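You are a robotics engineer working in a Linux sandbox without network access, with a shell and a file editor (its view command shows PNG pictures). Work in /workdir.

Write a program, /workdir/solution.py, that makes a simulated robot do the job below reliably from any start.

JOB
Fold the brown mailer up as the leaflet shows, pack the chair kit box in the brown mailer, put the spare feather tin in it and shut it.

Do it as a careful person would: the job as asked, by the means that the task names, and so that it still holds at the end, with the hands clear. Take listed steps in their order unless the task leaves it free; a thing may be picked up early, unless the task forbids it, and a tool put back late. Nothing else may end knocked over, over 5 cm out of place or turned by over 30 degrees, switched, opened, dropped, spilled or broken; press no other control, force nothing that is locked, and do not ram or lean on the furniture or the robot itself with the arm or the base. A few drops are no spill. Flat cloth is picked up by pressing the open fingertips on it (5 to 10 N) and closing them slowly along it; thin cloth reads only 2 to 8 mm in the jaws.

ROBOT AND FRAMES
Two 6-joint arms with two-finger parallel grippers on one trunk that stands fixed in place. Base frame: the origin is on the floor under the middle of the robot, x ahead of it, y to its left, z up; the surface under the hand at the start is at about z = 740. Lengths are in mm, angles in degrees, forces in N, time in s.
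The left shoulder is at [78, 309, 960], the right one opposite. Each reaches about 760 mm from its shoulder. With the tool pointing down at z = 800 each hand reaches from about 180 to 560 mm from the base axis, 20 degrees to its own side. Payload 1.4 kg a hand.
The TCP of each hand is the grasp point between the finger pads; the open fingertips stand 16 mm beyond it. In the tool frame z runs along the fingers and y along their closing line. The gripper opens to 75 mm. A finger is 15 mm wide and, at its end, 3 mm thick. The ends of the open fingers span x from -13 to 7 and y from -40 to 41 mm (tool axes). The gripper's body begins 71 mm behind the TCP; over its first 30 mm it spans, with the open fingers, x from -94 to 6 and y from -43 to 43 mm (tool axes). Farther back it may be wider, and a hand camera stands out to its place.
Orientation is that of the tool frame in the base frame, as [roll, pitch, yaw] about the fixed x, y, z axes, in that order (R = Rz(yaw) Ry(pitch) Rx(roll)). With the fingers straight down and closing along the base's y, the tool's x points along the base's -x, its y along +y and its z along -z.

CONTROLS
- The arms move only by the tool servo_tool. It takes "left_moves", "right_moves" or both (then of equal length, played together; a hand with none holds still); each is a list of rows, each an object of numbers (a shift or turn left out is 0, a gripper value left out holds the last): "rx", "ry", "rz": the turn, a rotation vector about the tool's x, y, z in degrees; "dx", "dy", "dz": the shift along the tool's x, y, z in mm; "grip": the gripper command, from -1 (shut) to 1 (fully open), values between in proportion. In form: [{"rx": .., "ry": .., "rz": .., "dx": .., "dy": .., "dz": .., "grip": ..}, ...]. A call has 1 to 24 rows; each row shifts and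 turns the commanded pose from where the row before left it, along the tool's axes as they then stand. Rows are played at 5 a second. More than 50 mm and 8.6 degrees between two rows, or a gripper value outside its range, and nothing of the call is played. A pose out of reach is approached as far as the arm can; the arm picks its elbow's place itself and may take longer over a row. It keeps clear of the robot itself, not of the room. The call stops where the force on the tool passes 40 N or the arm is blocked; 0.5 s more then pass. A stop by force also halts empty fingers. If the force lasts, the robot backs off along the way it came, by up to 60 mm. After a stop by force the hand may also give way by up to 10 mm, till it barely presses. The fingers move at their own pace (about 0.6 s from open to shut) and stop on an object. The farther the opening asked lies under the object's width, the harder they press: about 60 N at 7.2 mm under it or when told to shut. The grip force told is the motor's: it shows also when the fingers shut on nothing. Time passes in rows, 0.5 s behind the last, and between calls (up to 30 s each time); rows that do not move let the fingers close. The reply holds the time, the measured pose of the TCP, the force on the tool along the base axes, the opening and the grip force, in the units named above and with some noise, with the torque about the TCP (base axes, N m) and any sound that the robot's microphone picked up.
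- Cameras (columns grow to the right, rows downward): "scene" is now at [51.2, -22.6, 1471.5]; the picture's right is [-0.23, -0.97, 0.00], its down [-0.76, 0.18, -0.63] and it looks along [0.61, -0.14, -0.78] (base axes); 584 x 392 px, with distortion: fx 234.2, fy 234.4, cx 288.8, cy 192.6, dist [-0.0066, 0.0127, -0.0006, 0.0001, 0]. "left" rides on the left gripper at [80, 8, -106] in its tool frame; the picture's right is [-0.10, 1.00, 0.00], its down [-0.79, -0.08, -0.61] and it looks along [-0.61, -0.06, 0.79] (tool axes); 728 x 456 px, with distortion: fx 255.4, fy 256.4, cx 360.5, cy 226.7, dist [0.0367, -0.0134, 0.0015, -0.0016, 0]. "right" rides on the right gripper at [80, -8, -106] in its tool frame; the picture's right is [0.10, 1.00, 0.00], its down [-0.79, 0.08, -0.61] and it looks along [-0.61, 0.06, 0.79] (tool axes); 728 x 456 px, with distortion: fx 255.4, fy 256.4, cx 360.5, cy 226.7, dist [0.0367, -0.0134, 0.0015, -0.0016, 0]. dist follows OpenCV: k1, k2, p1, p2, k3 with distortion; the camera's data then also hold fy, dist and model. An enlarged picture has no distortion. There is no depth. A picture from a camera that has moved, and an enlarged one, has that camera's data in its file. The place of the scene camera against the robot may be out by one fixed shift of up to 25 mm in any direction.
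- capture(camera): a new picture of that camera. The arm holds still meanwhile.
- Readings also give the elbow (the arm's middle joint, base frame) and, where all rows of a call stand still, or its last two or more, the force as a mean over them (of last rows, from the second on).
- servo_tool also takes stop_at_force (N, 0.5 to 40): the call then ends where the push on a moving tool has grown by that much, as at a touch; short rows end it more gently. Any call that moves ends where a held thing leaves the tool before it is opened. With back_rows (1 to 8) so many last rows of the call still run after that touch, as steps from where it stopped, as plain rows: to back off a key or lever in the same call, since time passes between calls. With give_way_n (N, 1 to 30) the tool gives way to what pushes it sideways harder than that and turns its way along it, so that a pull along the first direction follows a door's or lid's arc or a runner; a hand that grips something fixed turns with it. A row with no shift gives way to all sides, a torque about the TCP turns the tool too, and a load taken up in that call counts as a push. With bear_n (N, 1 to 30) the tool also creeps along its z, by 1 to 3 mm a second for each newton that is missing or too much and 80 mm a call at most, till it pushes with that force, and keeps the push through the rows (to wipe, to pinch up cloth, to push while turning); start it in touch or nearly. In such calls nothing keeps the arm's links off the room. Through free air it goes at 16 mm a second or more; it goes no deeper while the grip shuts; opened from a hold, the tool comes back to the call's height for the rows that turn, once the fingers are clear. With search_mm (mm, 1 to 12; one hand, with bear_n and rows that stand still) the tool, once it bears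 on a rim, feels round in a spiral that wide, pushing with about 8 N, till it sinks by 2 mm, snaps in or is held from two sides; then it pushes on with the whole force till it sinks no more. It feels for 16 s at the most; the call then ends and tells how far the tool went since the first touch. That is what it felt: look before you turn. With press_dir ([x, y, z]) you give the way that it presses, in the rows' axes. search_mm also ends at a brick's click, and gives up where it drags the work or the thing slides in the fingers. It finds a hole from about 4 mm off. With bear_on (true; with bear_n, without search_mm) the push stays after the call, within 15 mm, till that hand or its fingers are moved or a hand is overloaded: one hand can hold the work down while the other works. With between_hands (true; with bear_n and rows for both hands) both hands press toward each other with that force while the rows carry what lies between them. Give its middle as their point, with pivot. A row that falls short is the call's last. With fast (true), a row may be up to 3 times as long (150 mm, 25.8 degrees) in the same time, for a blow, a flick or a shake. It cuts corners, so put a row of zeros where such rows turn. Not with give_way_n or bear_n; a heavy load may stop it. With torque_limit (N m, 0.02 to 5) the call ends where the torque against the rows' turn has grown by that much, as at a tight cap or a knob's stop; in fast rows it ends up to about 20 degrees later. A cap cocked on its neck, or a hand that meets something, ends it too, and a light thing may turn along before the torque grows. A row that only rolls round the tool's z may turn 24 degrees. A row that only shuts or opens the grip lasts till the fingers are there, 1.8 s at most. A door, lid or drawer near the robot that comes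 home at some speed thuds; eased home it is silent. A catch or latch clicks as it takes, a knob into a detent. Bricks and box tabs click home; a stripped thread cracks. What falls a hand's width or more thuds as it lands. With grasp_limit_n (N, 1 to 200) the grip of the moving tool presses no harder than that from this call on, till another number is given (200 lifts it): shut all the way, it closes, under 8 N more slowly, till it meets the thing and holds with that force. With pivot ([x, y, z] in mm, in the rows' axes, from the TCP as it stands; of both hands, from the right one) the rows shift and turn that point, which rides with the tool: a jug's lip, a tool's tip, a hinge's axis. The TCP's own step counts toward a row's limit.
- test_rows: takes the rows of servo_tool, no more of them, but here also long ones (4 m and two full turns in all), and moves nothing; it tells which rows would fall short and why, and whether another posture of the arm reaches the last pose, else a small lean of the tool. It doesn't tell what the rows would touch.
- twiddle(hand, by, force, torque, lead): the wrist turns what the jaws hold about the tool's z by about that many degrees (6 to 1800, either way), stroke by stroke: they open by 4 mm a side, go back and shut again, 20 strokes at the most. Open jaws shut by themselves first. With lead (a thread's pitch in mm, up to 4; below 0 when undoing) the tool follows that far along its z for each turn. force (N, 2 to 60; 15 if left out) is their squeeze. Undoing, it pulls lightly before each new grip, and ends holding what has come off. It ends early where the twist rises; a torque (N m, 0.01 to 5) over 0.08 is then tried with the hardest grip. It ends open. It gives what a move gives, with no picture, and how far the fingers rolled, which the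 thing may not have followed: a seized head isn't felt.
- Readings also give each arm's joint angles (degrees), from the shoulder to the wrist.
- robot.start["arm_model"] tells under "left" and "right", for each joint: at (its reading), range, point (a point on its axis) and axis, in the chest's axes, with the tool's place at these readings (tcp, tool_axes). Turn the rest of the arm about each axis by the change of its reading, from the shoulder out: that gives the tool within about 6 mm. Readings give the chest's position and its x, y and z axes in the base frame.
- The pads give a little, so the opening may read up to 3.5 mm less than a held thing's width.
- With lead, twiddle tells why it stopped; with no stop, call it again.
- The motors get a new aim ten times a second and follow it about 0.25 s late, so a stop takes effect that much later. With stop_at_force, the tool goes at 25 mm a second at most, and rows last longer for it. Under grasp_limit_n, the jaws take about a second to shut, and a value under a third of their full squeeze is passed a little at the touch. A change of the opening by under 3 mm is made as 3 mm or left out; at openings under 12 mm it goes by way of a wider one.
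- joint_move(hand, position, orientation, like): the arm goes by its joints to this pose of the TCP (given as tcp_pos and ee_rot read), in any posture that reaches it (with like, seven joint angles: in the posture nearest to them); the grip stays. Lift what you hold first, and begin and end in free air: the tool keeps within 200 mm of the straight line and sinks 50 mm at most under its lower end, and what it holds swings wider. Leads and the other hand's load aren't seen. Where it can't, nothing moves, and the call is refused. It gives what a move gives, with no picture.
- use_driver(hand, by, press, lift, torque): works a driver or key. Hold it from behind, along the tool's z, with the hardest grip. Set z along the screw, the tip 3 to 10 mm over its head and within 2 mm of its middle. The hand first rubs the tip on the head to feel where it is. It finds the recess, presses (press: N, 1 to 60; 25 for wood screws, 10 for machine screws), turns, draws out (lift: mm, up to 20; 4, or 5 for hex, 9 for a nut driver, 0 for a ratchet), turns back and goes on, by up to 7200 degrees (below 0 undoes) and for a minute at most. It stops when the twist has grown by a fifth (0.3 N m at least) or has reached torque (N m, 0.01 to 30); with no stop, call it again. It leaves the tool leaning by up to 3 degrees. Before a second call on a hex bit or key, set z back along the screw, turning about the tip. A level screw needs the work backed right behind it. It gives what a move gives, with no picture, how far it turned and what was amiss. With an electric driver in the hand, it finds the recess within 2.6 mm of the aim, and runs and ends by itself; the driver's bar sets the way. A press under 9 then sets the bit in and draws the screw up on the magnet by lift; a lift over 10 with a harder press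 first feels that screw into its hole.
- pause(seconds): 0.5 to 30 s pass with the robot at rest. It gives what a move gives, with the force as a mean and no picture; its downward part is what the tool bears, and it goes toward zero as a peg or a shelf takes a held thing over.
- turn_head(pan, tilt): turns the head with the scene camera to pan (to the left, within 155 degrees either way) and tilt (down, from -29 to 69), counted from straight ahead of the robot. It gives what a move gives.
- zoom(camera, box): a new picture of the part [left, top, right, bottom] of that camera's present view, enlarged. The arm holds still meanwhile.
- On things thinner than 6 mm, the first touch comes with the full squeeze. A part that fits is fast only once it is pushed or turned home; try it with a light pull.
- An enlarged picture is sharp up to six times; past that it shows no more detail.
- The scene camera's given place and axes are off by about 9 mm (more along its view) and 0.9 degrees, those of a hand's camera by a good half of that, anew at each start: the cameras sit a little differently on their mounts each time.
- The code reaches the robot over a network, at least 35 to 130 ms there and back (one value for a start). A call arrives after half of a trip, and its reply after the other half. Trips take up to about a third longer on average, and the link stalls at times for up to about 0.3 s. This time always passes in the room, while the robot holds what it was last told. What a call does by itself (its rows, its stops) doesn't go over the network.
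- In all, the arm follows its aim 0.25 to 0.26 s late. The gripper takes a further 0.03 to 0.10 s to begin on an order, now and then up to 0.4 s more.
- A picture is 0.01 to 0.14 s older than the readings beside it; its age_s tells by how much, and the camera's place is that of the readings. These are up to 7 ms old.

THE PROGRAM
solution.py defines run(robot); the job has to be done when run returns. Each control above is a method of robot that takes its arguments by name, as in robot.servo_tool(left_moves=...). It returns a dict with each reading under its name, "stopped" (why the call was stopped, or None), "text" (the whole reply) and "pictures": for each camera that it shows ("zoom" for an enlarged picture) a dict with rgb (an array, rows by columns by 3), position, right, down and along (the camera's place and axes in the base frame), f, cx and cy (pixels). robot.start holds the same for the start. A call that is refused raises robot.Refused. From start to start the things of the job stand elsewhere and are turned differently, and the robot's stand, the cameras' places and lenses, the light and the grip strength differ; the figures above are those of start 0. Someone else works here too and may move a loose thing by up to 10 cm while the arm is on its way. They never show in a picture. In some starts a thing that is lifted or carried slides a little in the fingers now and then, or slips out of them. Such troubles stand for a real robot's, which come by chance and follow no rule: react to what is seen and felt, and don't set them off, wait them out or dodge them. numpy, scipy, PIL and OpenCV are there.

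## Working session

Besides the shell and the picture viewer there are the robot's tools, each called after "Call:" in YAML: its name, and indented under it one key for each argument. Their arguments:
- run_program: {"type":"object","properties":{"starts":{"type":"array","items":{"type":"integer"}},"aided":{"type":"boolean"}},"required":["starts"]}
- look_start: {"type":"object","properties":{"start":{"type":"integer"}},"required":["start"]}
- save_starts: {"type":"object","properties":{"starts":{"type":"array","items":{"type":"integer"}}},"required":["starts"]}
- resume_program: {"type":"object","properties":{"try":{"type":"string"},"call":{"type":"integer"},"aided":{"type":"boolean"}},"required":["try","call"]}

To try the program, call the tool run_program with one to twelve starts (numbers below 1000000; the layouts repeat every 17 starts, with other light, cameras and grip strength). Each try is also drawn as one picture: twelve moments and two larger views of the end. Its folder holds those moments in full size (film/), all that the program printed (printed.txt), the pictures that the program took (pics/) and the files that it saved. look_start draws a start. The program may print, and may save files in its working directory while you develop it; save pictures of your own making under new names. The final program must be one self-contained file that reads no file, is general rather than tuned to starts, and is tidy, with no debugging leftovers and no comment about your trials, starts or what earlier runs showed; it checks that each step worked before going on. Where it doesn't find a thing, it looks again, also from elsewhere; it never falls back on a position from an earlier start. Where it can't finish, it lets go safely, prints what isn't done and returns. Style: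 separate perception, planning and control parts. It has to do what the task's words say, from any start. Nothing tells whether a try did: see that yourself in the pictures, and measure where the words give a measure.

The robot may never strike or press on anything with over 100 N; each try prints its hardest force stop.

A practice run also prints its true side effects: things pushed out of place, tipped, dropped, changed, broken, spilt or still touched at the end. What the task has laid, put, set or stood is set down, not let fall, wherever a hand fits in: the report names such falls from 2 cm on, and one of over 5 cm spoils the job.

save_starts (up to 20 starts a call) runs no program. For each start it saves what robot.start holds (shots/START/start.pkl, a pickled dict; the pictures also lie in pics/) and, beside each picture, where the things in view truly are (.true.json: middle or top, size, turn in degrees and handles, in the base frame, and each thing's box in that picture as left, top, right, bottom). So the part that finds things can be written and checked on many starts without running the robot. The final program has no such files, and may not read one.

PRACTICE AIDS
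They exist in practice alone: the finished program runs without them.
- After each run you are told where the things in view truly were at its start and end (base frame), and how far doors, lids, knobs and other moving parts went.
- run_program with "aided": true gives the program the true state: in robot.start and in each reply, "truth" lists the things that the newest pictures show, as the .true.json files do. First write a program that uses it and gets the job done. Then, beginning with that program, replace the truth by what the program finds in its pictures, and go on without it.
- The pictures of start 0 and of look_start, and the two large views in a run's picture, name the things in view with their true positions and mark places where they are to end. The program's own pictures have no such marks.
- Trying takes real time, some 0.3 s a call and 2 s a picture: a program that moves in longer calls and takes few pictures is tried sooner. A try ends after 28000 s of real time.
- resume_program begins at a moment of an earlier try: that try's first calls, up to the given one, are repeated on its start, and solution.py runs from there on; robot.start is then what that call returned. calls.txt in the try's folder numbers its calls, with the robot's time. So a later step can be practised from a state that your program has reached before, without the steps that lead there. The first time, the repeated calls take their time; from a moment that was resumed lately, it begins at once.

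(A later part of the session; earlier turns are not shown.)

View /workdir/work/m1.png

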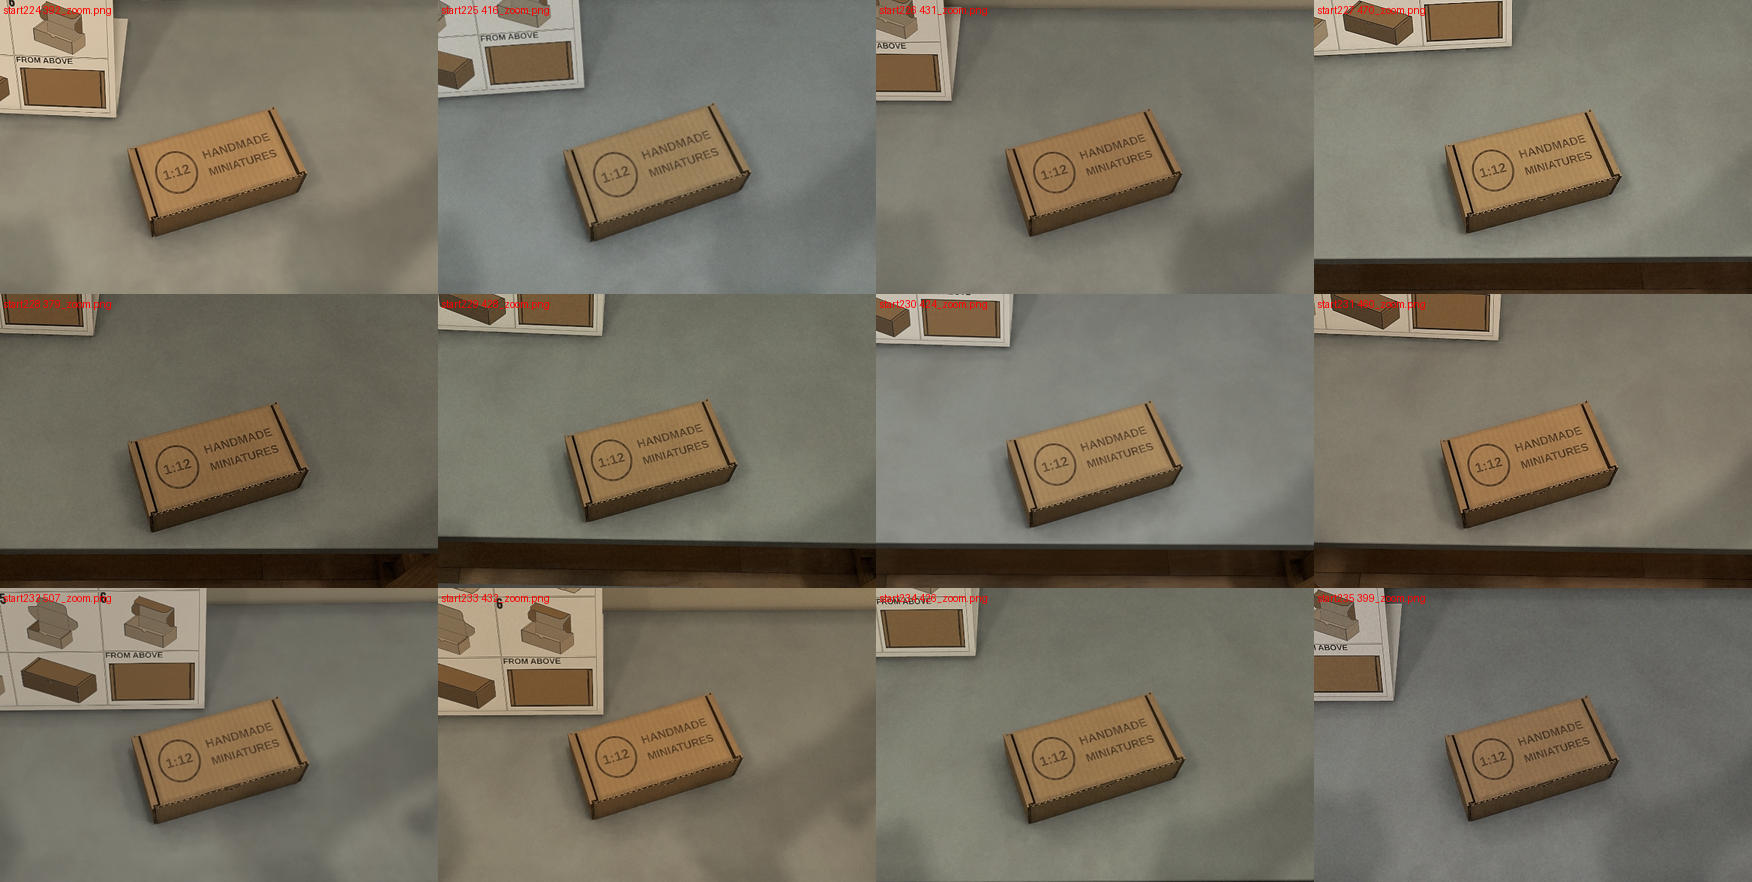

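View /workdir/work/m3.png

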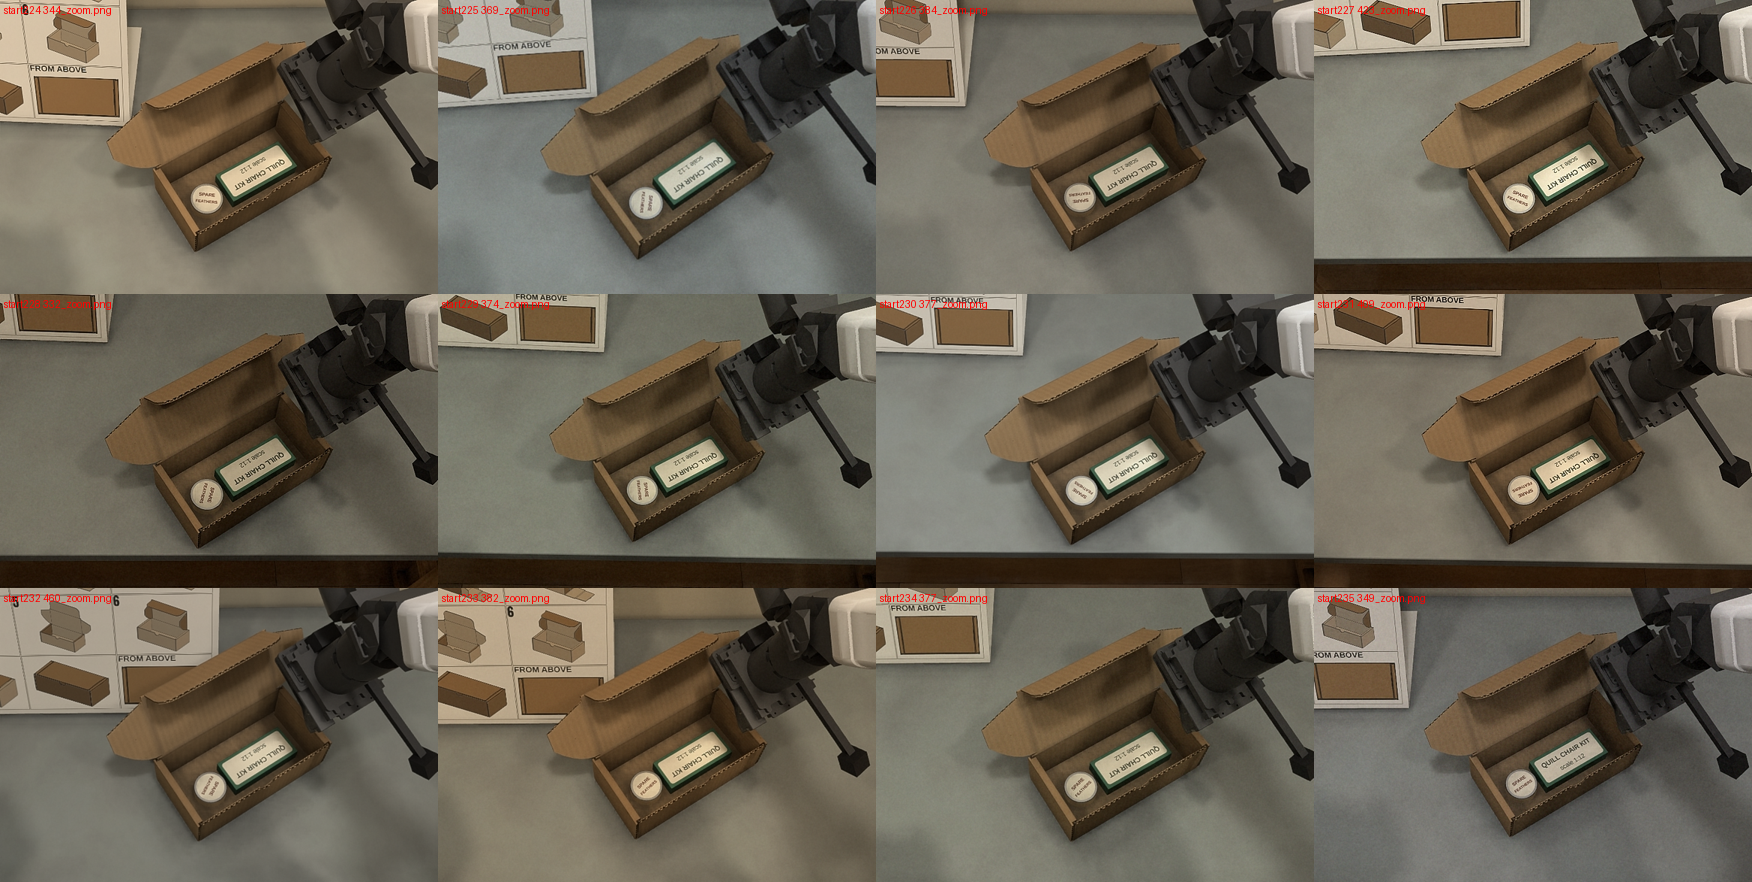

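View /workdir/work/m4.png

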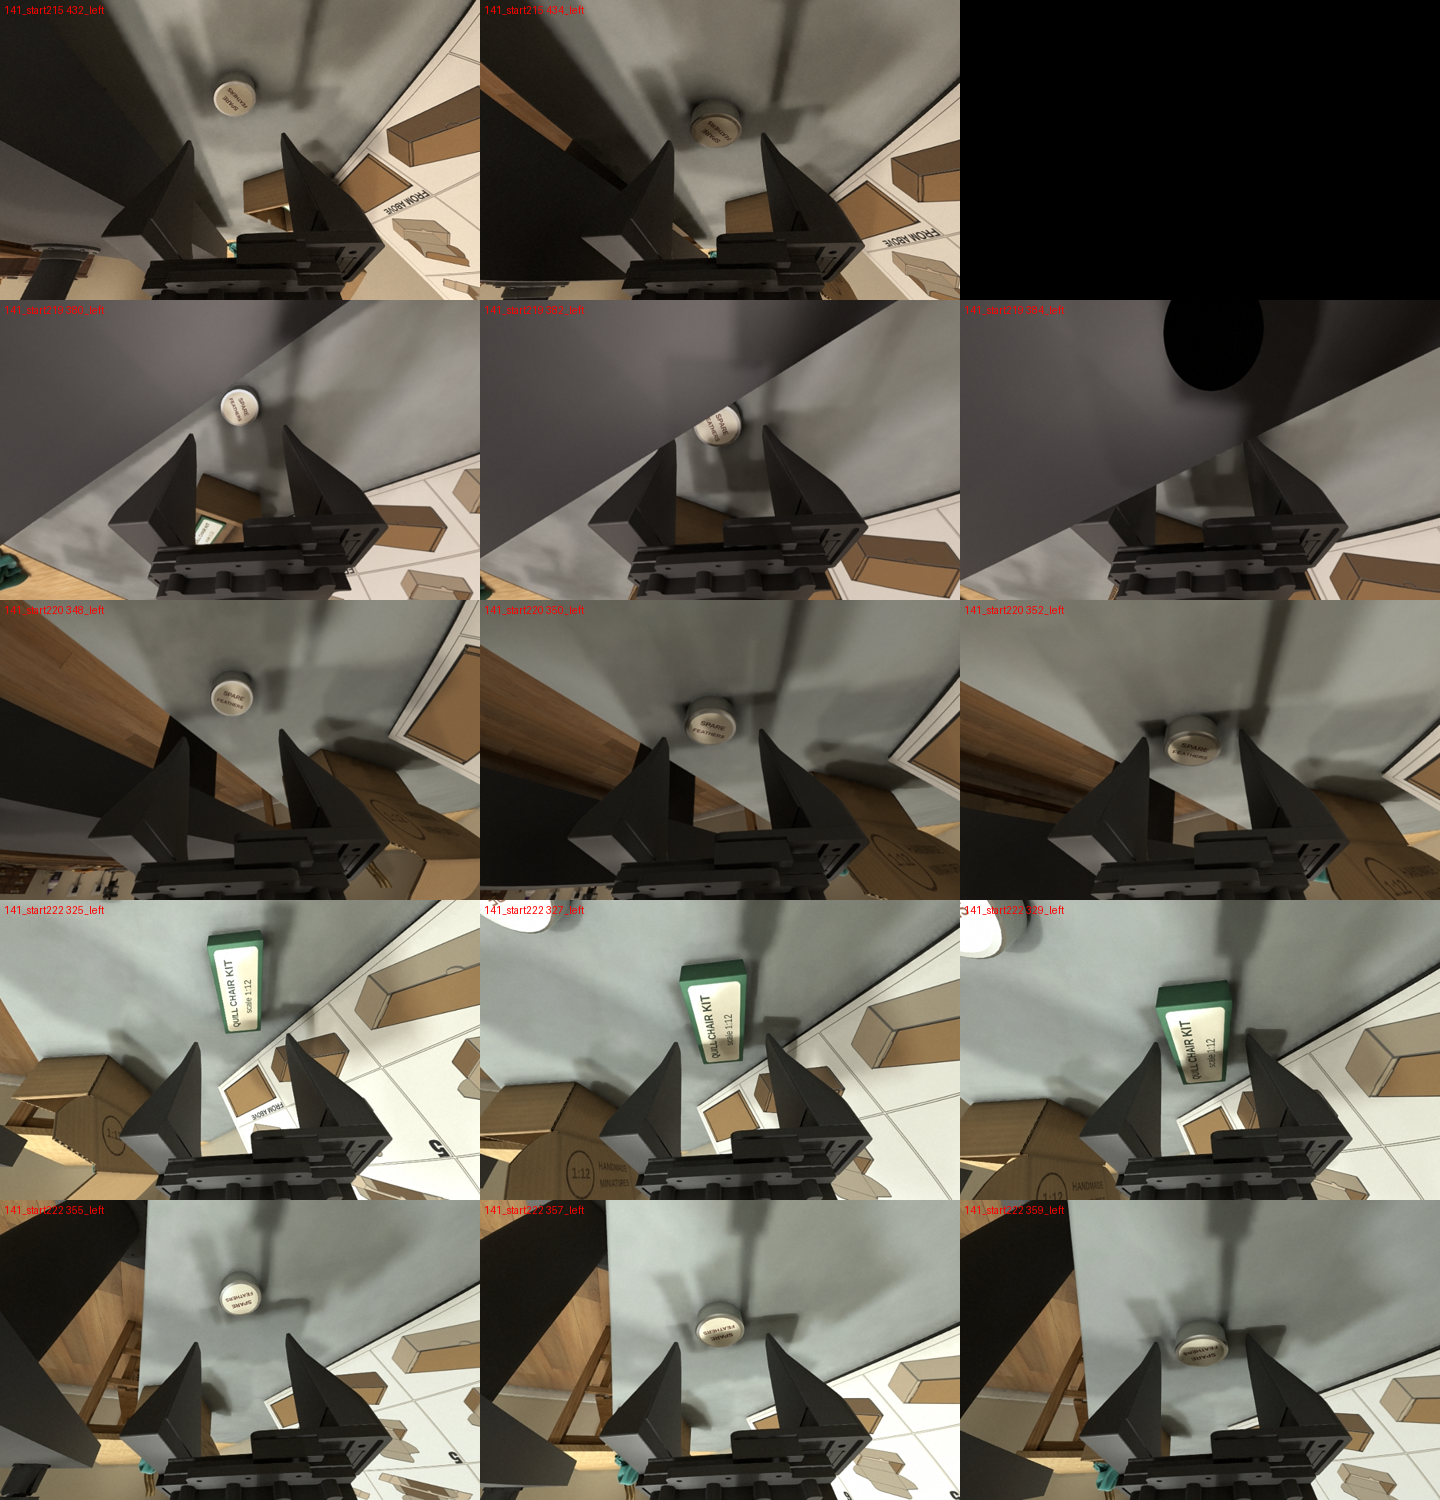

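```bash
cd /workdir; grep -n "is not where it was" -r src; cat src/e_job.py
```

```text
src/d_move.py:312:            raise Trouble(f'the {name} is not where it was')


# ======================================================================================
# The job
# ======================================================================================

# A step's done is asked strictly while it has tries left, and leniently after that. Its outcomes are the hinge
# angles that it may leave behind when it is broken off.
Step = namedtuple('Step', 'title action done tries outcomes', defaults=((),))
SHUT = {'back': 91.2, 'lid': 91.5, 'tuck': 88}
LID_OUTCOMES = [SHUT, {'lid': 75, 'tuck': 65}, {'lid': 53, 'tuck': 62}, {'lid': 24, 'tuck': 70}, {'lid': -8, 'tuck': 72}]


def half_rolled(s):
    return {(part, s): 52 for part in SIDE_PARTS}


class Job:
    def __init__(self, robot):
        self.rig = Rig(robot)
        self.eyes = Eyes(robot, self.rig)
        self.hands, self.tries, self.under_way = None, Counter(), None
        self.stalled, self.clicks_before, self.laid = False, {}, set()

    def angle(self, name):
        return self.eyes.angles.get(name, 0)

    def is_shut(self, lenient):
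        """A lid whose tuck flap has missed the box springs back much farther than this."""
        return self.angle('lid') > 82 - 3 * lenient

    def is_lid_lowered(self):
        """Then neither the walls nor what is under the lid can be got at any more."""
        return self.tries['shut the lid'] > 0 and self.angle('lid') > 5

    def is_packed(self, name, lenient):
        packed = self.eyes.packed
        return name in packed and (lenient or name in self.laid and abs(packed[name][1] - slot_for(name, packed)[1]) < 4)

    def has_clicked(self, s):
        return self.rig.clicks > self.clicks_before.get(s, np.inf)

    def steps(self):
        def hinge(title, action, name, angle, tries, overtaken=self.is_lid_lowered):
            outcomes = [{name: share * angle} for share in (0.35, 0.7, 1.15)] + [RAISED_BACK] * (name == 'back')
            return Step(title, action, lambda lenient: self.angle(name) >= angle - 10 * lenient or overtaken(), tries, outcomes)
        steps = [Step(f'calibrate the {hand} hand', lambda hand=hand: self.hands.calibrate(hand),
                      lambda lenient, hand=hand: self.rig.calibrations[hand].fitted, 3) for hand in SIDE]
        steps += [hinge('fold the front wall up', self.fold_front_wall, 'front', 58, 20, lambda: self.angle('back') > 20),
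                  hinge('fold the back wall up', self.fold_back_wall, 'back', 78, 5, lambda: self.angle(('front ear', -1)) > 40)]
        for side in ('right', 'left'):
            s = SIDE[side]
            steps += [hinge(f'fold the {side} {ear} in', partial(self.fold_ear, (ear, s)), (ear, s), 72, 5)
                      for ear in ('front ear', 'back ear')]
            steps += [Step(f'lock the {side} wall', partial(self.fold_side, s),
                           lambda lenient, s=s: is_locked(self.eyes.angles, s) and (lenient or self.has_clicked(s)),
                           5, [locked_side(s), half_rolled(s)])]
        steps += [hinge('crease the tuck flap', self.fold_tuck, 'tuck', 52, 4)]
        steps += [Step(f'pack the {name}', partial(self.pack, name), partial(self.is_packed, name), 8) for name in ('kit', 'tin')]
        steps += [hinge(f'fold the {side} wing in', partial(self.fold_wing, s), ('wing', s), 90, 4) for side, s in SIDE.items()]
        return steps + [Step('shut the lid', self.shut_lid, self.is_shut, 5, LID_OUTCOMES)]

    def todo(self):
        return [step for step in self.steps()
                if step.title == self.under_way or not step.done(self.tries[step.title] >= step.tries)]

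    def attempt(self, step):
        """The step stays under way, and so counts as not done, until a look has shown what came of it."""
        self.tries[step.title] += 1
        self.under_way = step.title
        try:
            step.action()
        except (Trouble, self.rig.robot.Refused) as trouble:
            print(f'Trouble in the step "{step.title}": {trouble}')
            if isinstance(trouble, TooNear):
                self.hands.planner.shy_from_body()
            self.hands.recover(step.outcomes)
        self.under_way = None

    def work(self):
        """Always takes on the first step that is not, or no longer, done."""
        while (todo := self.todo()) and self.tries[todo[0].title] < todo[0].tries:
            self.attempt(todo[0])

    def survey(self):
        for hand in SIDE:
            self.rig.stow(hand)
        for pan, tilt in ((0, 60), (-8, 55), (8, 64), (-25, 55), (20, 50)):
            with suppress(Trouble):
                self.eyes.survey(pan, tilt)
                self.hands = Hands(self.rig, self.eyes)
                return
        raise Trouble('the mailer, the leaflet, the kit box and the tin were not all found')

    # ------------------------------------------------------------ the walls

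    def fold_front_wall(self):
        stance = self.hands.place_blank()
        before = self.angle('front')
        bend = self.crack_front_wall(stance) if before < 13 + 12 * self.stalled else self.roll_front_wall(stance)
        self.eyes.angles['front'] = 0.55 * bend
        if bend > 100:
            self.hands.park(stance.hand)
        self.eyes.look({'front': 22}, [{}, {'front': before}])
        self.hands.planner.slipped[stance.manner] += self.angle('front') < max(before + 2, 13)
        self.stalled = self.angle('front') < before + 2 and not self.stalled

    def crack_front_wall(self, stance):
        hand, stand = stance.hand, crack_stand(stance)
        self.hands.approach(hand, shifted(stand, 40 * Z))
        for lean, seconds in ((22, 0.5), (stance.lean, 3)):
            self.hands.move(hand, touch_down(stand), 7)
            self.rig.grip(hand, WALL + np.repeat([1.8, -1.4, -4.6], 2), grasp_limit_n=28)
            keys = crack_keys(stance, self.rig.grip(hand, [0] * 2, grasp_limit_n=10), lean)
            self.hands.move(hand, keys, 8, 3, pinching=True)
            self.rig.pause(seconds)
            self.rig.grip(hand, [stand.width] * 2)
            self.hands.move(hand, [shifted(stand, 8 * Z)])
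        self.hands.move(hand, [shifted(stand, 70 * Z)], 25)
        return stance.lean + 4

    def roll_front_wall(self, stance):
        hand, (stand, stroke) = stance.hand, fold_keys(stance, self.angle('front'))
        self.hands.approach(hand, shifted(stand, 70 * Z))
        self.hands.move(hand, touch_down(stand), 8, grasp_limit_n=10)
        self.hands.move(hand, [stand] + stroke[:2], 6, 2.5, pinching=True)
        self.hands.move(hand, stroke[1:], 8, 4.5, pinching=True)
        self.rig.pause(4)
        free = opened(stroke[-1], 75)
        self.hands.move(hand, [stroke[-1], free._replace(force=-6 * Z), shifted(free, 3 * Z), shifted(free, 55 * Z),
                               shifted(opened(stand, 75), 85 * Z)], 18, pinching=True)
        return stroke[-1].card['front']

    def press_on(self, key):
        self.hands.go_to('left', shifted(key, 45 * Z))
        self.hands.move('left', touch_down(key), 9)

    def lift_off(self, key):
        self.hands.move('left', [shifted(key, -3 * Z), shifted(key, 5 * Z), shifted(key, 85 * Z)], 16)

    def lever_under_lid(self):
        """The left hand tilts the blank by its front wall, so that the right one can get under the lid and raise it."""
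        hands, entry = self.hands, rod_entry()
        hands.approach('right', entry[0])
        hands.move_hold([LIFT_CLAMP.key, LIFTED], 14, 4)
        hands.move('right', entry, 15)
        hands.move_hold([shifted(LIFT_CLAMP.key, vec(-3, 0, 3))], 12, 4)
        hands.let_go()
        self.eyes.look({'back': 10, 'front': 15}, [{'back': 4}], 20, hidden=True)
        self.press_on(BASE_HOLD)
        hands.move('right', [rod_key(*row) for row in ROD[:5]] + [rod_at(91)], 16)
        self.rig.pause(4)
        hands.move('right', [rod_at(angle) for angle in (80, 65, 50, 30)], 20)
        self.lift_off(BASE_HOLD)
        self.eyes.look({'back': 12, 'front': 10}, [{'back': 44}, {'back': 0}], 30)
        if self.angle('back') < 20:
            raise Trouble('the finger missed the lid')

    def fold_back_wall(self):
        hands = self.hands
        hands.prepare(STAGES['back'])
        if self.angle('back') < 25:
            self.lever_under_lid()
        else:
            hands.let_go()
            behind = rod_at(max(self.angle('back') - 15, 20))
            hands.approach('right', drawn_back(behind, 90))
            hands.move('right', [behind], 15)
        self.press_on(FLAP_HOLD)
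        hands.move('right', [rod_key(*row) for row in ROD if row[0] > self.angle('back')], 14)
        hands.move('right', overbend_keys(), 8)
        self.rig.pause(7)
        hands.move('right', overbend_keys(((160, 66, 0), (140, 85, 0))) + [rod_at(angle) for angle in (120, 108, 95, 80, 72)]
                   + [drawn_back(rod_at(72), 90)], 22)
        self.lift_off(FLAP_HOLD)
        self.eyes.angles.update(RAISED_BACK)
        hands.park('left', 'right')
        self.eyes.look({}, [{'front': 60}, {'front': 30}, {'back': 55}], 20, spring=18)

    def fold_ear(self, name):
        hands, hand = self.hands, STAGES[name].hand
        hands.prepare(STAGES[name])
        stroke = ear_keys(name, self.eyes.angles)
        hands.approach(hand, drawn_back(stroke[0], 30))
        hands.move(hand, stroke, 10)
        self.rig.pause(5)
        back = [eased(key) for key in ear_keys(name, {**self.eyes.angles, name: 50})[-2:0:-1]]
        hands.move(hand, back + [drawn_back(back[-1], 70)], 15)
        self.eyes.angles[name] = 86
        hands.park(hand)
        self.eyes.look({name: 25}, [{}, {name: 45}, {name: 0}])

    def set_back_wall_upright(self):
        keys = upright_keys(self.angle('back'))
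        self.hands.approach('right', drawn_back(keys[0], 30))
        self.hands.move('right', keys, 6)
        self.rig.pause(1)
        behind = upright_keys(96)[0]
        self.hands.move('right', [behind, drawn_back(behind, 45)])
        self.eyes.look({}, [{'back': 92}, {}])

    def roll_side_flap(self, s):
        hands, stage, entry = self.hands, STAGES['inner', s], flap_entry(s)
        if s < 0 and self.angle('back') < 87:
            self.set_back_wall_upright()
        hands.approach(stage.hand, entry[0])
        hands.move_hold([flap_lift(stage.clamp, s)], 5, 1)
        hands.move(stage.hand, entry, 9)
        hands.move_hold([stage.clamp.key, pinned(stage.clamp.key)], 4)
        self.eyes.look({('outer', s): 8})
        self.clicks_before[s] = self.rig.clicks
        hands.move(stage.hand, roll_keys(s), 9, pinching=True, grasp_limit_n=15)

    def press_tab_home(self, hand, seats):
        self.hands.go_to(hand, shifted(seats[0], 25 * Z))
        for seat in seats:
            self.hands.move(hand, [shifted(seat, 25 * Z)] + touch_down(seat), 5)
            self.rig.pause(2)
            slipped_off = self.rig.tip(hand)[2] < TABLE_Z + WALL - 2
            self.hands.move(hand, [shifted(seat, 3 * Z), shifted(seat, 30 * Z)])
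            if not slipped_off:
                return

    def fold_side(self, s):
        hands, hand, (reach, _, off, clear) = self.hands, STAGES['inner', s].hand, lock_keys(s)
        hands.prepare(STAGES['inner', s])
        if is_locked(self.eyes.angles, s):
            reach[0] = opened(reach[0], 45)
            hands.approach(hand, shifted(reach[0], 60 * Z))
        else:
            self.roll_side_flap(s)
        for roll in (22, 28, 16):
            hands.move(hand, reach, 4, pinching=True, grasp_limit_n=60)
            self.rig.grip(hand, [0] * 3, pinching=True, grasp_limit_n=22)
            hands.move(hand, lock_keys(s, roll)[1], 8, 2, pinching=True)
            hands.move(hand, [off], 12, 4, pinching=True)
            if self.has_clicked(s):
                break
            reach = reach[-3:]
        hands.move(hand, [clear])
        if self.has_clicked(s):
            self.press_tab_home(hand, seat_keys(s))
        hands.park(hand)
        self.eyes.look({('wing', s): 20, **dict.fromkeys(half_rolled(s), 12)}, [locked_side(s), half_rolled(s), {}])

    # ------------------------------------------------------------ the goods and the lid

    def fold_tuck(self):
        hands = self.hands
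        hands.prepare(STAGES['tuck'])
        astride = opened(tuck_key(self.eyes.angles), 40)
        hands.approach('left', drawn_back(astride, 60))
        hands.move('left', [astride], 15)
        if self.rig.grip('left', [0] * 5, grasp_limit_n=30) < 1:
            raise Trouble('the fingers missed the tuck flap')
        hands.move('left', [key for key in tuck_keys() if key.card['tuck'] > self.angle('tuck')])
        self.rig.pause(4)
        back = tuck_keys(((-52, 110), (-35, 80)))
        hands.move('left', back)
        self.rig.grip('left', [45] * 3)
        hands.move('left', [drawn_back(opened(back[-1], 45), 70)], 20)
        self.eyes.look({'lid': 15, 'tuck': 22}, [{'lid': -24, 'tuck': 72}])

    def pack(self, name):
        hands, eyes = self.hands, self.eyes
        self.laid.discard(name)
        hands.prepare(STAGES['pack'], name)
        hands.stand_clear()
        ways = packing_ways(slot_for(name, eyes.packed), name in eyes.packed)
        try:
            hands.transfer(name, [(apply(on_table(eyes.spot), way), eyes.spot[2] - 90) for way in ways])
            self.laid.add(name)
        except NoWay:
            if name not in eyes.packed:
                hands.set_aside(name)

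    def fold_wing(self, s):
        hands, name = self.hands, ('wing', s)
        hand = STAGES[name].hand
        hands.prepare(STAGES[name])
        stroke = wing_keys(s, self.eyes.angles)
        hands.approach(hand, shifted(stroke[0], s * 38 * Y))
        hands.move(hand, stroke, 10)
        self.rig.pause(4)
        back = [eased(key) for key in wing_keys(s, {**self.eyes.angles, name: 70})[-2:0:-1]]
        hands.move(hand, back + [shifted(drawn_back(back[-1], 60), s * 20 * Y)], 15)
        self.eyes.look({name: 6, 'lid': 12, 'tuck': 10}, [{name: 101}, {name: 55}, {}])

    def shut_lid(self):
        hands, shape = self.hands, self.eyes.angles
        if not self.is_lid_lowered():
            hands.prepare(STAGES['lid'])
        elif hands.planner.margin(Stage('left', shut_keys(shape), [], shape), self.eyes.spot)[0] < -10:
            raise Trouble('the lid cannot be reached where the mailer is')
        stroke = shut_keys(self.eyes.angles)
        hands.approach('left', shifted(stroke[0], 35 * Z))
        hands.move('left', stroke, 7, 4, pinching=True, grasp_limit_n=15)
        self.rig.pause(4)
        hands.move('left', [shifted(stroke[-1], 5 * Z), shifted(stroke[-1], 70 * Z)], 10)
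        self.eyes.angles.update(lid=SHUT['lid'], tuck=SHUT['tuck'])
        hands.park('left')
        self.eyes.look({'lid': 15}, LID_OUTCOMES)


def run(robot):
    job = Job(robot)
    try:
        job.survey()
        job.work()
    except (Trouble, robot.Refused) as trouble:
        print('Giving up:', trouble)
    if job.hands:
        with suppress(Trouble, robot.Refused):
            job.hands.let_go()
            job.hands.park(*SIDE)
    todo = job.todo()
    print('Not done: ' + '; '.join(step.title for step in todo) if todo else 'The mailer is folded, packed and shut.')
```

```bash
cd /workdir; grep -n "def \|^class " src/d_move.py src/b_zeyes.py src/b_see.py
```

```text
src/d_move.py:10:def row_between(a, b):
src/d_move.py:15:def straight(a, b, step, degrees):
src/d_move.py:20:class Rig:
src/d_move.py:23:    def __init__(self, robot):
src/d_move.py:28:    def pose(self, hand):
src/d_move.py:32:    def width(self, hand):
src/d_move.py:35:    def posture(self, hand):
src/d_move.py:38:    def tip(self, hand):
src/d_move.py:41:    def shape(self, hand):
src/d_move.py:44:    def in_sight(self):
src/d_move.py:49:    def note(self, reply):
src/d_move.py:54:    def pause(self, seconds):
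src/d_move.py:57:    def play(self, hand, aims, pinching=False, slips=0, **options):
src/d_move.py:81:    def move(self, hand, keys, step=12, degrees=5, **options):
src/d_move.py:90:    def grip(self, hand, openings, **options):
src/d_move.py:94:    def travel(self, hand, route, opening):
src/d_move.py:107:    def anchor(self, hand):
src/d_move.py:115:    def stow(self, hand):
src/d_move.py:122:    def back_off(self, hand):
src/d_move.py:134:class Hands:
src/d_move.py:137:    def __init__(self, rig, eyes):
src/d_move.py:143:    def move(self, hand, keys, *pace, **options):
src/d_move.py:147:    def move_hold(self, keys, *pace):
src/d_move.py:150:    def space(self, hand, but=None):
src/d_move.py:154:    def go(self, hand, q, opening):
src/d_move.py:158:    def go_to(self, hand, key):
src/d_move.py:161:    def approach(self, hand, key):
src/d_move.py:170:    def parked(self, hand):
src/d_move.py:173:    def park(self, *hands):
src/d_move.py:178:    def calibrate(self, hand):
src/d_move.py:195:    def centre_world(self):
src/d_move.py:204:    def let_go(self):
src/d_move.py:212:    def stand_clear(self):
src/d_move.py:220:    def take(self, clamp):
src/d_move.py:235:    def carry(self, end):
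src/d_move.py:244:    def prepare(self, stage, but=None):
src/d_move.py:270:    def place_blank(self):
src/d_move.py:301:    def way_out(self):
src/d_move.py:305:    def sight_good(self, name, spot, height, reach, sure):
src/d_move.py:315:    def pick_up(self, name, ends):
src/d_move.py:342:    def put_back(self, way):
src/d_move.py:348:    def transfer(self, name, ends):
src/d_move.py:362:    def set_aside(self, name):
src/d_move.py:371:    def recover(self, outcomes):
src/d_move.py:383:    def free_hands(self):
src/b_zeyes.py:8:class Eyes:
src/b_zeyes.py:14:    def __init__(self, robot, rig):
src/b_zeyes.py:20:    def scene_view(self, reply):
src/b_zeyes.py:24:    def overview(self):
src/b_zeyes.py:28:    def close_up(self, points):
src/b_zeyes.py:34:    def hand_view(self, hand):
src/b_zeyes.py:40:    def survey(self, pan, tilt):
src/b_zeyes.py:61:    def shift_world(self, shift):
src/b_zeyes.py:67:    def sighting(self, hand):
src/b_zeyes.py:76:    def look(self, loose=None, guesses=({},), reach=12, spring=0, hidden=False):
src/b_zeyes.py:82:        def slack(shape):
src/b_zeyes.py:99:    def in_mailer(self, spot):
src/b_zeyes.py:102:    def look_at_goods(self, names):
src/b_zeyes.py:108:        def misleading(name, points):
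src/b_zeyes.py:128:    def good_place(self, name):
src/b_zeyes.py:134:    def good_near(self, view, name, point, reach):
src/b_see.py:6:def camera_pose(picture):
src/b_see.py:11:class View:
src/b_see.py:14:    def __init__(self, picture, pose):
src/b_see.py:19:    def project(self, points, pose=None):
src/b_see.py:32:    def read(self, layer, points):
src/b_see.py:35:    def balance(self, table_points):
src/b_see.py:50:def sample(layer, pixels):
src/b_see.py:58:def grid(xs, ys, z):
src/b_see.py:65:def best_match(plan, xs, ys, pattern, yaws):
src/b_see.py:83:def blank_pattern():
src/b_see.py:94:def spot_blank(view, near=None):
src/b_see.py:105:def card_edges(view, pixels, across, reach):
src/b_see.py:120:def nudged(pose, change):
src/b_see.py:124:def camera_from_blank(view, spot):
src/b_see.py:137:        def misfit(change):
src/b_see.py:151:def fit_calibration(hand, sightings):
src/b_see.py:157:    def model(x):
src/b_see.py:160:    def misfit(x):
src/b_see.py:173:def leaflet_pattern():
src/b_see.py:175:    def printed(ups, lefts):
src/b_see.py:185:def spot_leaflet(view):
src/b_see.py:196:def spot_table(view, blank, leaflet):
src/b_see.py:216:def spot_good(view, name, area, floor=0.0, ignore=None):
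src/b_see.py:226:            def ring(offset):
src/b_see.py:241:def card_samples():
src/b_see.py:258:class Evidence:
src/b_see.py:261:    def __init__(self, view, hiding, table_corner):
src/b_see.py:285:    def rim(self, spot, angles):
src/b_see.py:308:    def support(self, place, samples, blur):
src/b_see.py:331:def track_mailer(picture, spot, angles, loose, slack):
src/b_see.py:335:    def slide(reach, step, blur):
src/b_see.py:344:    def unlikelihood(guess):
src/b_see.py:347:    def swing(mix, offsets, blur):
```

```bash
cd /workdir; sed -n 296,400p src/d_move.py; sed -n 96,145p src/b_zeyes.py; sed -n 8,58p src/b_see.py; sed -n 210,240p src/b_see.py
```

```text
                self.eyes.look(reach=40)
        raise Trouble('the blank could not be slid into place')

    # ------------------------------------------------------------ the goods

    def way_out(self):
        """Up from the mailer's floor to where the open hand is in front of the tuck flap's edge."""
        return rot(Z, self.eyes.spot[2]) @ (-20, 0, 85)

    def sight_good(self, name, spot, height, reach, sure):
        """The spot at which the hand's camera finds a good that should be within reach of this one, or is sure to be."""
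        seen = self.eyes.good_near(self.eyes.hand_view('left')[0], name, vec(*spot[:2], height), reach)
        turned = 0 if seen is None or name == 'tin' else wrap(seen[2] - spot[2], 180)
        if seen is not None and abs(turned) <= 12:
            return vec(*seen[:2], spot[2] + turned)
        if not sure:
            raise Trouble(f'the {name} is not where it was')
        return spot

    def pick_up(self, name, ends):
        """Grasps a good with the left hand; gives the keys that take it on to the best of these ends.

        A finger that lands on a good may tip it over. So the hand's camera looks from above, again before the fingertips
        pass the good's top, and before they shut. It has the last word, unless the scene camera finds the good again
        where the other missed it.
        """
        eyes = self.eyes
        point, yaw = eyes.good_place(name)
        opening, rise = (RELEASE + 2, self.way_out()) if name in eyes.packed else (75, 70 * Z)
        above, *keys = self.space('left', name).carry(name, point, yaw, opening, rise, ends)
        self.go('left', joint_aim(self.rig.calibrations['left'], opened(above, opening))[0], opening)
        sure, self.missed_at = norm(point - self.missed_at) < 5, point
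        seen = self.sight_good(name, vec(*point[:2], yaw), point[2], 14, sure)
        grasp, lift = (tipped(key, rot(Z, seen[2] - yaw), point, (seen - point) * [1, 1, 0]) for key in keys[:2])
        eyes.packed.pop(name, None)
        eyes.room.goods[name] = seen
        for heights in ((38, 24), (0,)):
            self.rig.move('left', [shifted(opened(grasp, opening), height * Z) for height in heights], 14)
            self.sight_good(name, seen, point[2], 6, sure)
        self.missed_at = np.inf
        if self.rig.tip('left')[2] > grasp.p[2] + 8:
            raise Trouble(f'the fingers did not get down beside the {name}')
        if abs(self.rig.grip('left', [0] * 6, grasp_limit_n=GRIP_FORCE[name]) - SIZES[name][1] + 1) > 4:
            raise Trouble(f'the {name} is not in the fingers')
        return [grasp, lift] + keys[2:]

    def put_back(self, way):
        """A good that is still in the fingers goes back the way it came, so that it is not let fall."""
        if self.rig.width('left') > TIN_SIZE[0] - 10:
            reached = np.argmin([norm(key.p - self.rig.tip('left')) for key in way])
            self.rig.move('left', way[reached::-1], 14)

    def transfer(self, name, ends):
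        """Takes a good to the best of these ends, sets it down there and looks where it has come to lie."""
        *way, last = self.pick_up(name, ends)
        try:
            self.rig.move('left', way + [shifted(last, 18 * Z)], 20)
        except Trouble:
            self.put_back(way)
            raise
        self.rig.move('left', [last], 4)
        self.rig.grip('left', [RELEASE] * 3)
        self.rig.move('left', [shifted(opened(last, RELEASE), rise) for rise in (35 * Z, self.way_out())], 15)
        self.eyes.room.goods[name] = vec(*last.p[:2], np.degrees(np.arctan2(*last.R[1::-1, 0])))
        self.stand_clear()

    def set_aside(self, name):
        """The kit box needs the most room, so it goes first if it has to go at all."""
        self.stand_clear()
        stage = STAGES['inner', 1]
        if 'kit' in self.planner.in_the_way(partial(self.planner.margin, stage, self.planner.best_spot(stage))):
            name = 'kit'
        self.transfer(name, [([point + 30 * Z, point - 2 * Z], None) for point in self.planner.parking_places(name)])
        self.planner.parked.add(name)

    def recover(self, outcomes):
        """Frees both hands and looks at everything anew, with guesses at what came of the step."""
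        for last in (False, False, True):
            self.free_hands()
            with suppress(Trouble):
                self.eyes.look({}, [{}, *outcomes], spring=40)
            with suppress(() if last else Trouble):
                self.park(*SIDE)
                self.eyes.look({}, [{}, *outcomes], spring=40)
                self.eyes.look_at_goods(list(self.eyes.room.goods))
                return

    def free_hands(self):
        """The working hand first, then the one that holds."""
        holder = self.hold and self.hold.clamp.hand
        for hand in sorted(SIDE, key=lambda hand: hand == holder):
            with suppress(Trouble):
                if hand == holder:
                    self.let_go()
                elif not self.parked(hand):
                    self.rig.back_off(hand)
        if self.hold:
            self.hold = None
            with suppress(Trouble):
                self.rig.back_off(holder)
            raise Trouble('the mailer does not look as expected')
        self.spot, self.angles = best.spot, settled(best.angles)

    def in_mailer(self, spot):
        return (spot - self.spot) @ rot(Z, self.spot[2])

    def look_at_goods(self, names):
        """Finds these goods, on the table or in the mailer; gives the names of those that are not to be seen."""
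        room, missing = self.room, []
        area = room.table + [0, 400], room.table + TABLE_SIZE
        view = self.close_up(mesh(*zip(*area), [TABLE_Z]))

        def misleading(name, points):
            """The leaflet, and for the tin also the kit box's label."""
            x, y, _ = np.moveaxis(apply(inverse(on_table(room.leaflet)), points), -1, 0)
            ruled_out = (x > 0) & (y > -220 - 0.3 * x)
            if name == 'tin' and 'kit' not in missing:
                middle, yaw = self.good_place('kit')
                ruled_out |= box_gap(((points - middle) @ rot(Z, yaw))[..., :2], KIT_SIZE[:2] / 2) < -3
            return ruled_out
        for name in sorted(names):
            spot, fit = spot_good(view, name, area, ignore=partial(misleading, name))
            u, v, _ = self.in_mailer(spot)
            if fit < 0.5:
                missing.append(name)
            elif is_locked(self.angles, 1) and abs(u) < 45 and abs(v) < 90:
                self.packed[name] = self.in_mailer(spot_good(view, name, (spot[:2] - 5, spot[:2] + 5), CARD)[0])
                del room.goods[name]
            else:
                room.goods[name] = spot
        return missing

    def good_place(self, name):
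        """The middle of a good's underside and the good's turn, in the world."""
        if name in self.packed:
            return apply(on_table(self.spot), vec(*self.packed[name][:2], CARD))[0], self.spot[2] + self.packed[name][2]
        return on_table(self.room.goods[name])[0], self.room.goods[name][2]

    def good_near(self, view, name, point, reach):
        """The spot of a good whose underside should be at that point, or None. The kit box's ends have to fit, too."""
        spot, fit = spot_good(view, name, (point[:2] - reach, point[:2] + reach), point[2] - TABLE_Z)
        return spot if fit > (0.6 if name == 'kit' else 0.3) else None
        np.array([picture['right'], picture['down'], picture['along']], float).T).as_matrix()


class View:
    """A picture together with the pose of its camera in the world."""

    def __init__(self, picture, pose):
        self.picture, self.pose = picture, pose
        self.rgb = np.asarray(picture['rgb'], np.float32)[..., :3] + 4
        self.pale = np.log(cv2.GaussianBlur(self.rgb[..., 2], (0, 0), 0.7))

    def project(self, points, pose=None):
        """Pixels of world points; those that the lens cannot show land far outside the picture."""
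        p, R = pose or self.pose
        lens, local = self.picture, (points - p) @ R
        depth = np.maximum(local[..., 2], 1e-3)
        x, y = local[..., 0] / depth, local[..., 1] / depth
        k1, k2, p1, p2, k3 = lens.get('dist', [0] * 5)
        r2 = np.minimum(x * x + y * y, 3.3)
        scale = 1 + k1 * r2 + k2 * r2 ** 2 + k3 * r2 ** 3
        column = lens['cx'] + lens['f'] * (x * scale + 2 * p1 * x * y + p2 * (r2 + 2 * x * x))
        row = lens['cy'] + lens.get('fy', lens['f']) * (y * scale + 2 * p2 * x * y + p1 * (r2 + 2 * y * y))
        return np.clip(np.stack([column, row], -1), -5000, 5000)

    def read(self, layer, points):
        return sample(layer, self.project(points))

    def balance(self, table_points):
        """Takes the table's colour for neutral grey and derives the layers that the searches use."""
        colours = self.read(self.rgb, table_points).reshape(-1, 3)
        colours = colours[np.isfinite(colours[:, 0]) & (colours.mean(1) > 45)]
        if len(colours) < 20:
            raise Trouble('the picture shows too little of the table')
        warmth = np.log(colours[:, 0] / colours[:, 2])
        colours = colours[warmth < np.percentile(warmth, 15) + 0.12]
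        rgb = self.rgb / np.median(colours[colours.mean(1) >= np.percentile(colours.mean(1), 40)], 0)
        soft = np.log(cv2.GaussianBlur(rgb, (0, 0), 0.7))
        self.light, self.redness = rgb.mean(2), rgb[..., 0] - rgb[..., 2]
        self.brown = (soft[..., 0] - soft[..., 2]) / 0.6
        return self


def sample(layer, pixels):
    """Bilinear lookup that gives NaN outside the picture."""
    flat = np.asarray(pixels, np.float32).reshape(-1, 2)
    padded = np.vstack([flat, np.zeros((-len(flat) % 256, 2), np.float32)]).reshape(-1, 256, 2)
    values = cv2.remap(layer, padded, None, cv2.INTER_LINEAR, borderValue=(np.nan,) * 4)
    return values.reshape((-1,) + layer.shape[2:])[:len(flat)].reshape(pixels.shape[:-1] + layer.shape[2:])


def grid(xs, ys, z):
LABELS = {'kit': edge_samples(mirrored([(-49, 19.5), (49, 19.5)]), 11),
          'tin': edge_samples([(20.5 * cosd(a), 20.5 * sind(a)) for a in range(0, 360, 18)], 11)}
# The tin's metal rim may be darker or brighter than its label, so the step to the dark is at either edge of the rim.
RIMS = {'kit': (0,), 'tin': (0, 2.3)}


def spot_good(view, name, area, floor=0.0, ignore=None):
    """The spot of the kit box or the tin within an area (two corners), by the cream label on its top, and how well it fits."""
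    (points, normals), yaws = LABELS[name], np.arange(-90, 90, 5) if name == 'kit' else np.zeros(1)
    for cell, gap in ((2.5, 3.5), (0.5, 1.5)):
        n, best = int(62 / cell), (-np.inf, None)
        xs, ys = (np.arange(low - n * cell, high + n * cell, cell) for low, high in zip(*area))
        places = grid(xs, ys, TABLE_Z + floor + SIZES[name][2])
        plan = np.where(ignore(places) if ignore else False, np.nan, view.read(view.pale, places))
        windows = np.lib.stride_tricks.sliding_window_view(plan, (len(xs) - 2 * n, len(ys) - 2 * n))
        for yaw in yaws:
            def ring(offset):
                rows, columns, _ = np.round((points + offset * normals) @ rot(Z, yaw).T / cell).astype(int).T + n
                return windows[rows, columns]
            contrast = np.nan_to_num(np.max([ring(rim - gap) - ring(rim + gap) for rim in RIMS[name]], 0))
            fit = np.sort(np.tanh(contrast / 0.4), 0)[:len(points) * 2 // 3].mean(0)
            i, j = np.unravel_index(fit.argmax(), fit.shape)
            if fit[i, j] > best[0]:
                best = fit[i, j], vec(xs[n + i], ys[n + j], yaw)
        fit, spot = best
        area, yaws = (spot[:2] - 5, spot[:2] + 5), spot[2] + (np.arange(-5, 6) if name == 'kit' else np.zeros(1))
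    return spot, fit


# ---------------------------------------------------------------- the mailer while it is folded
```

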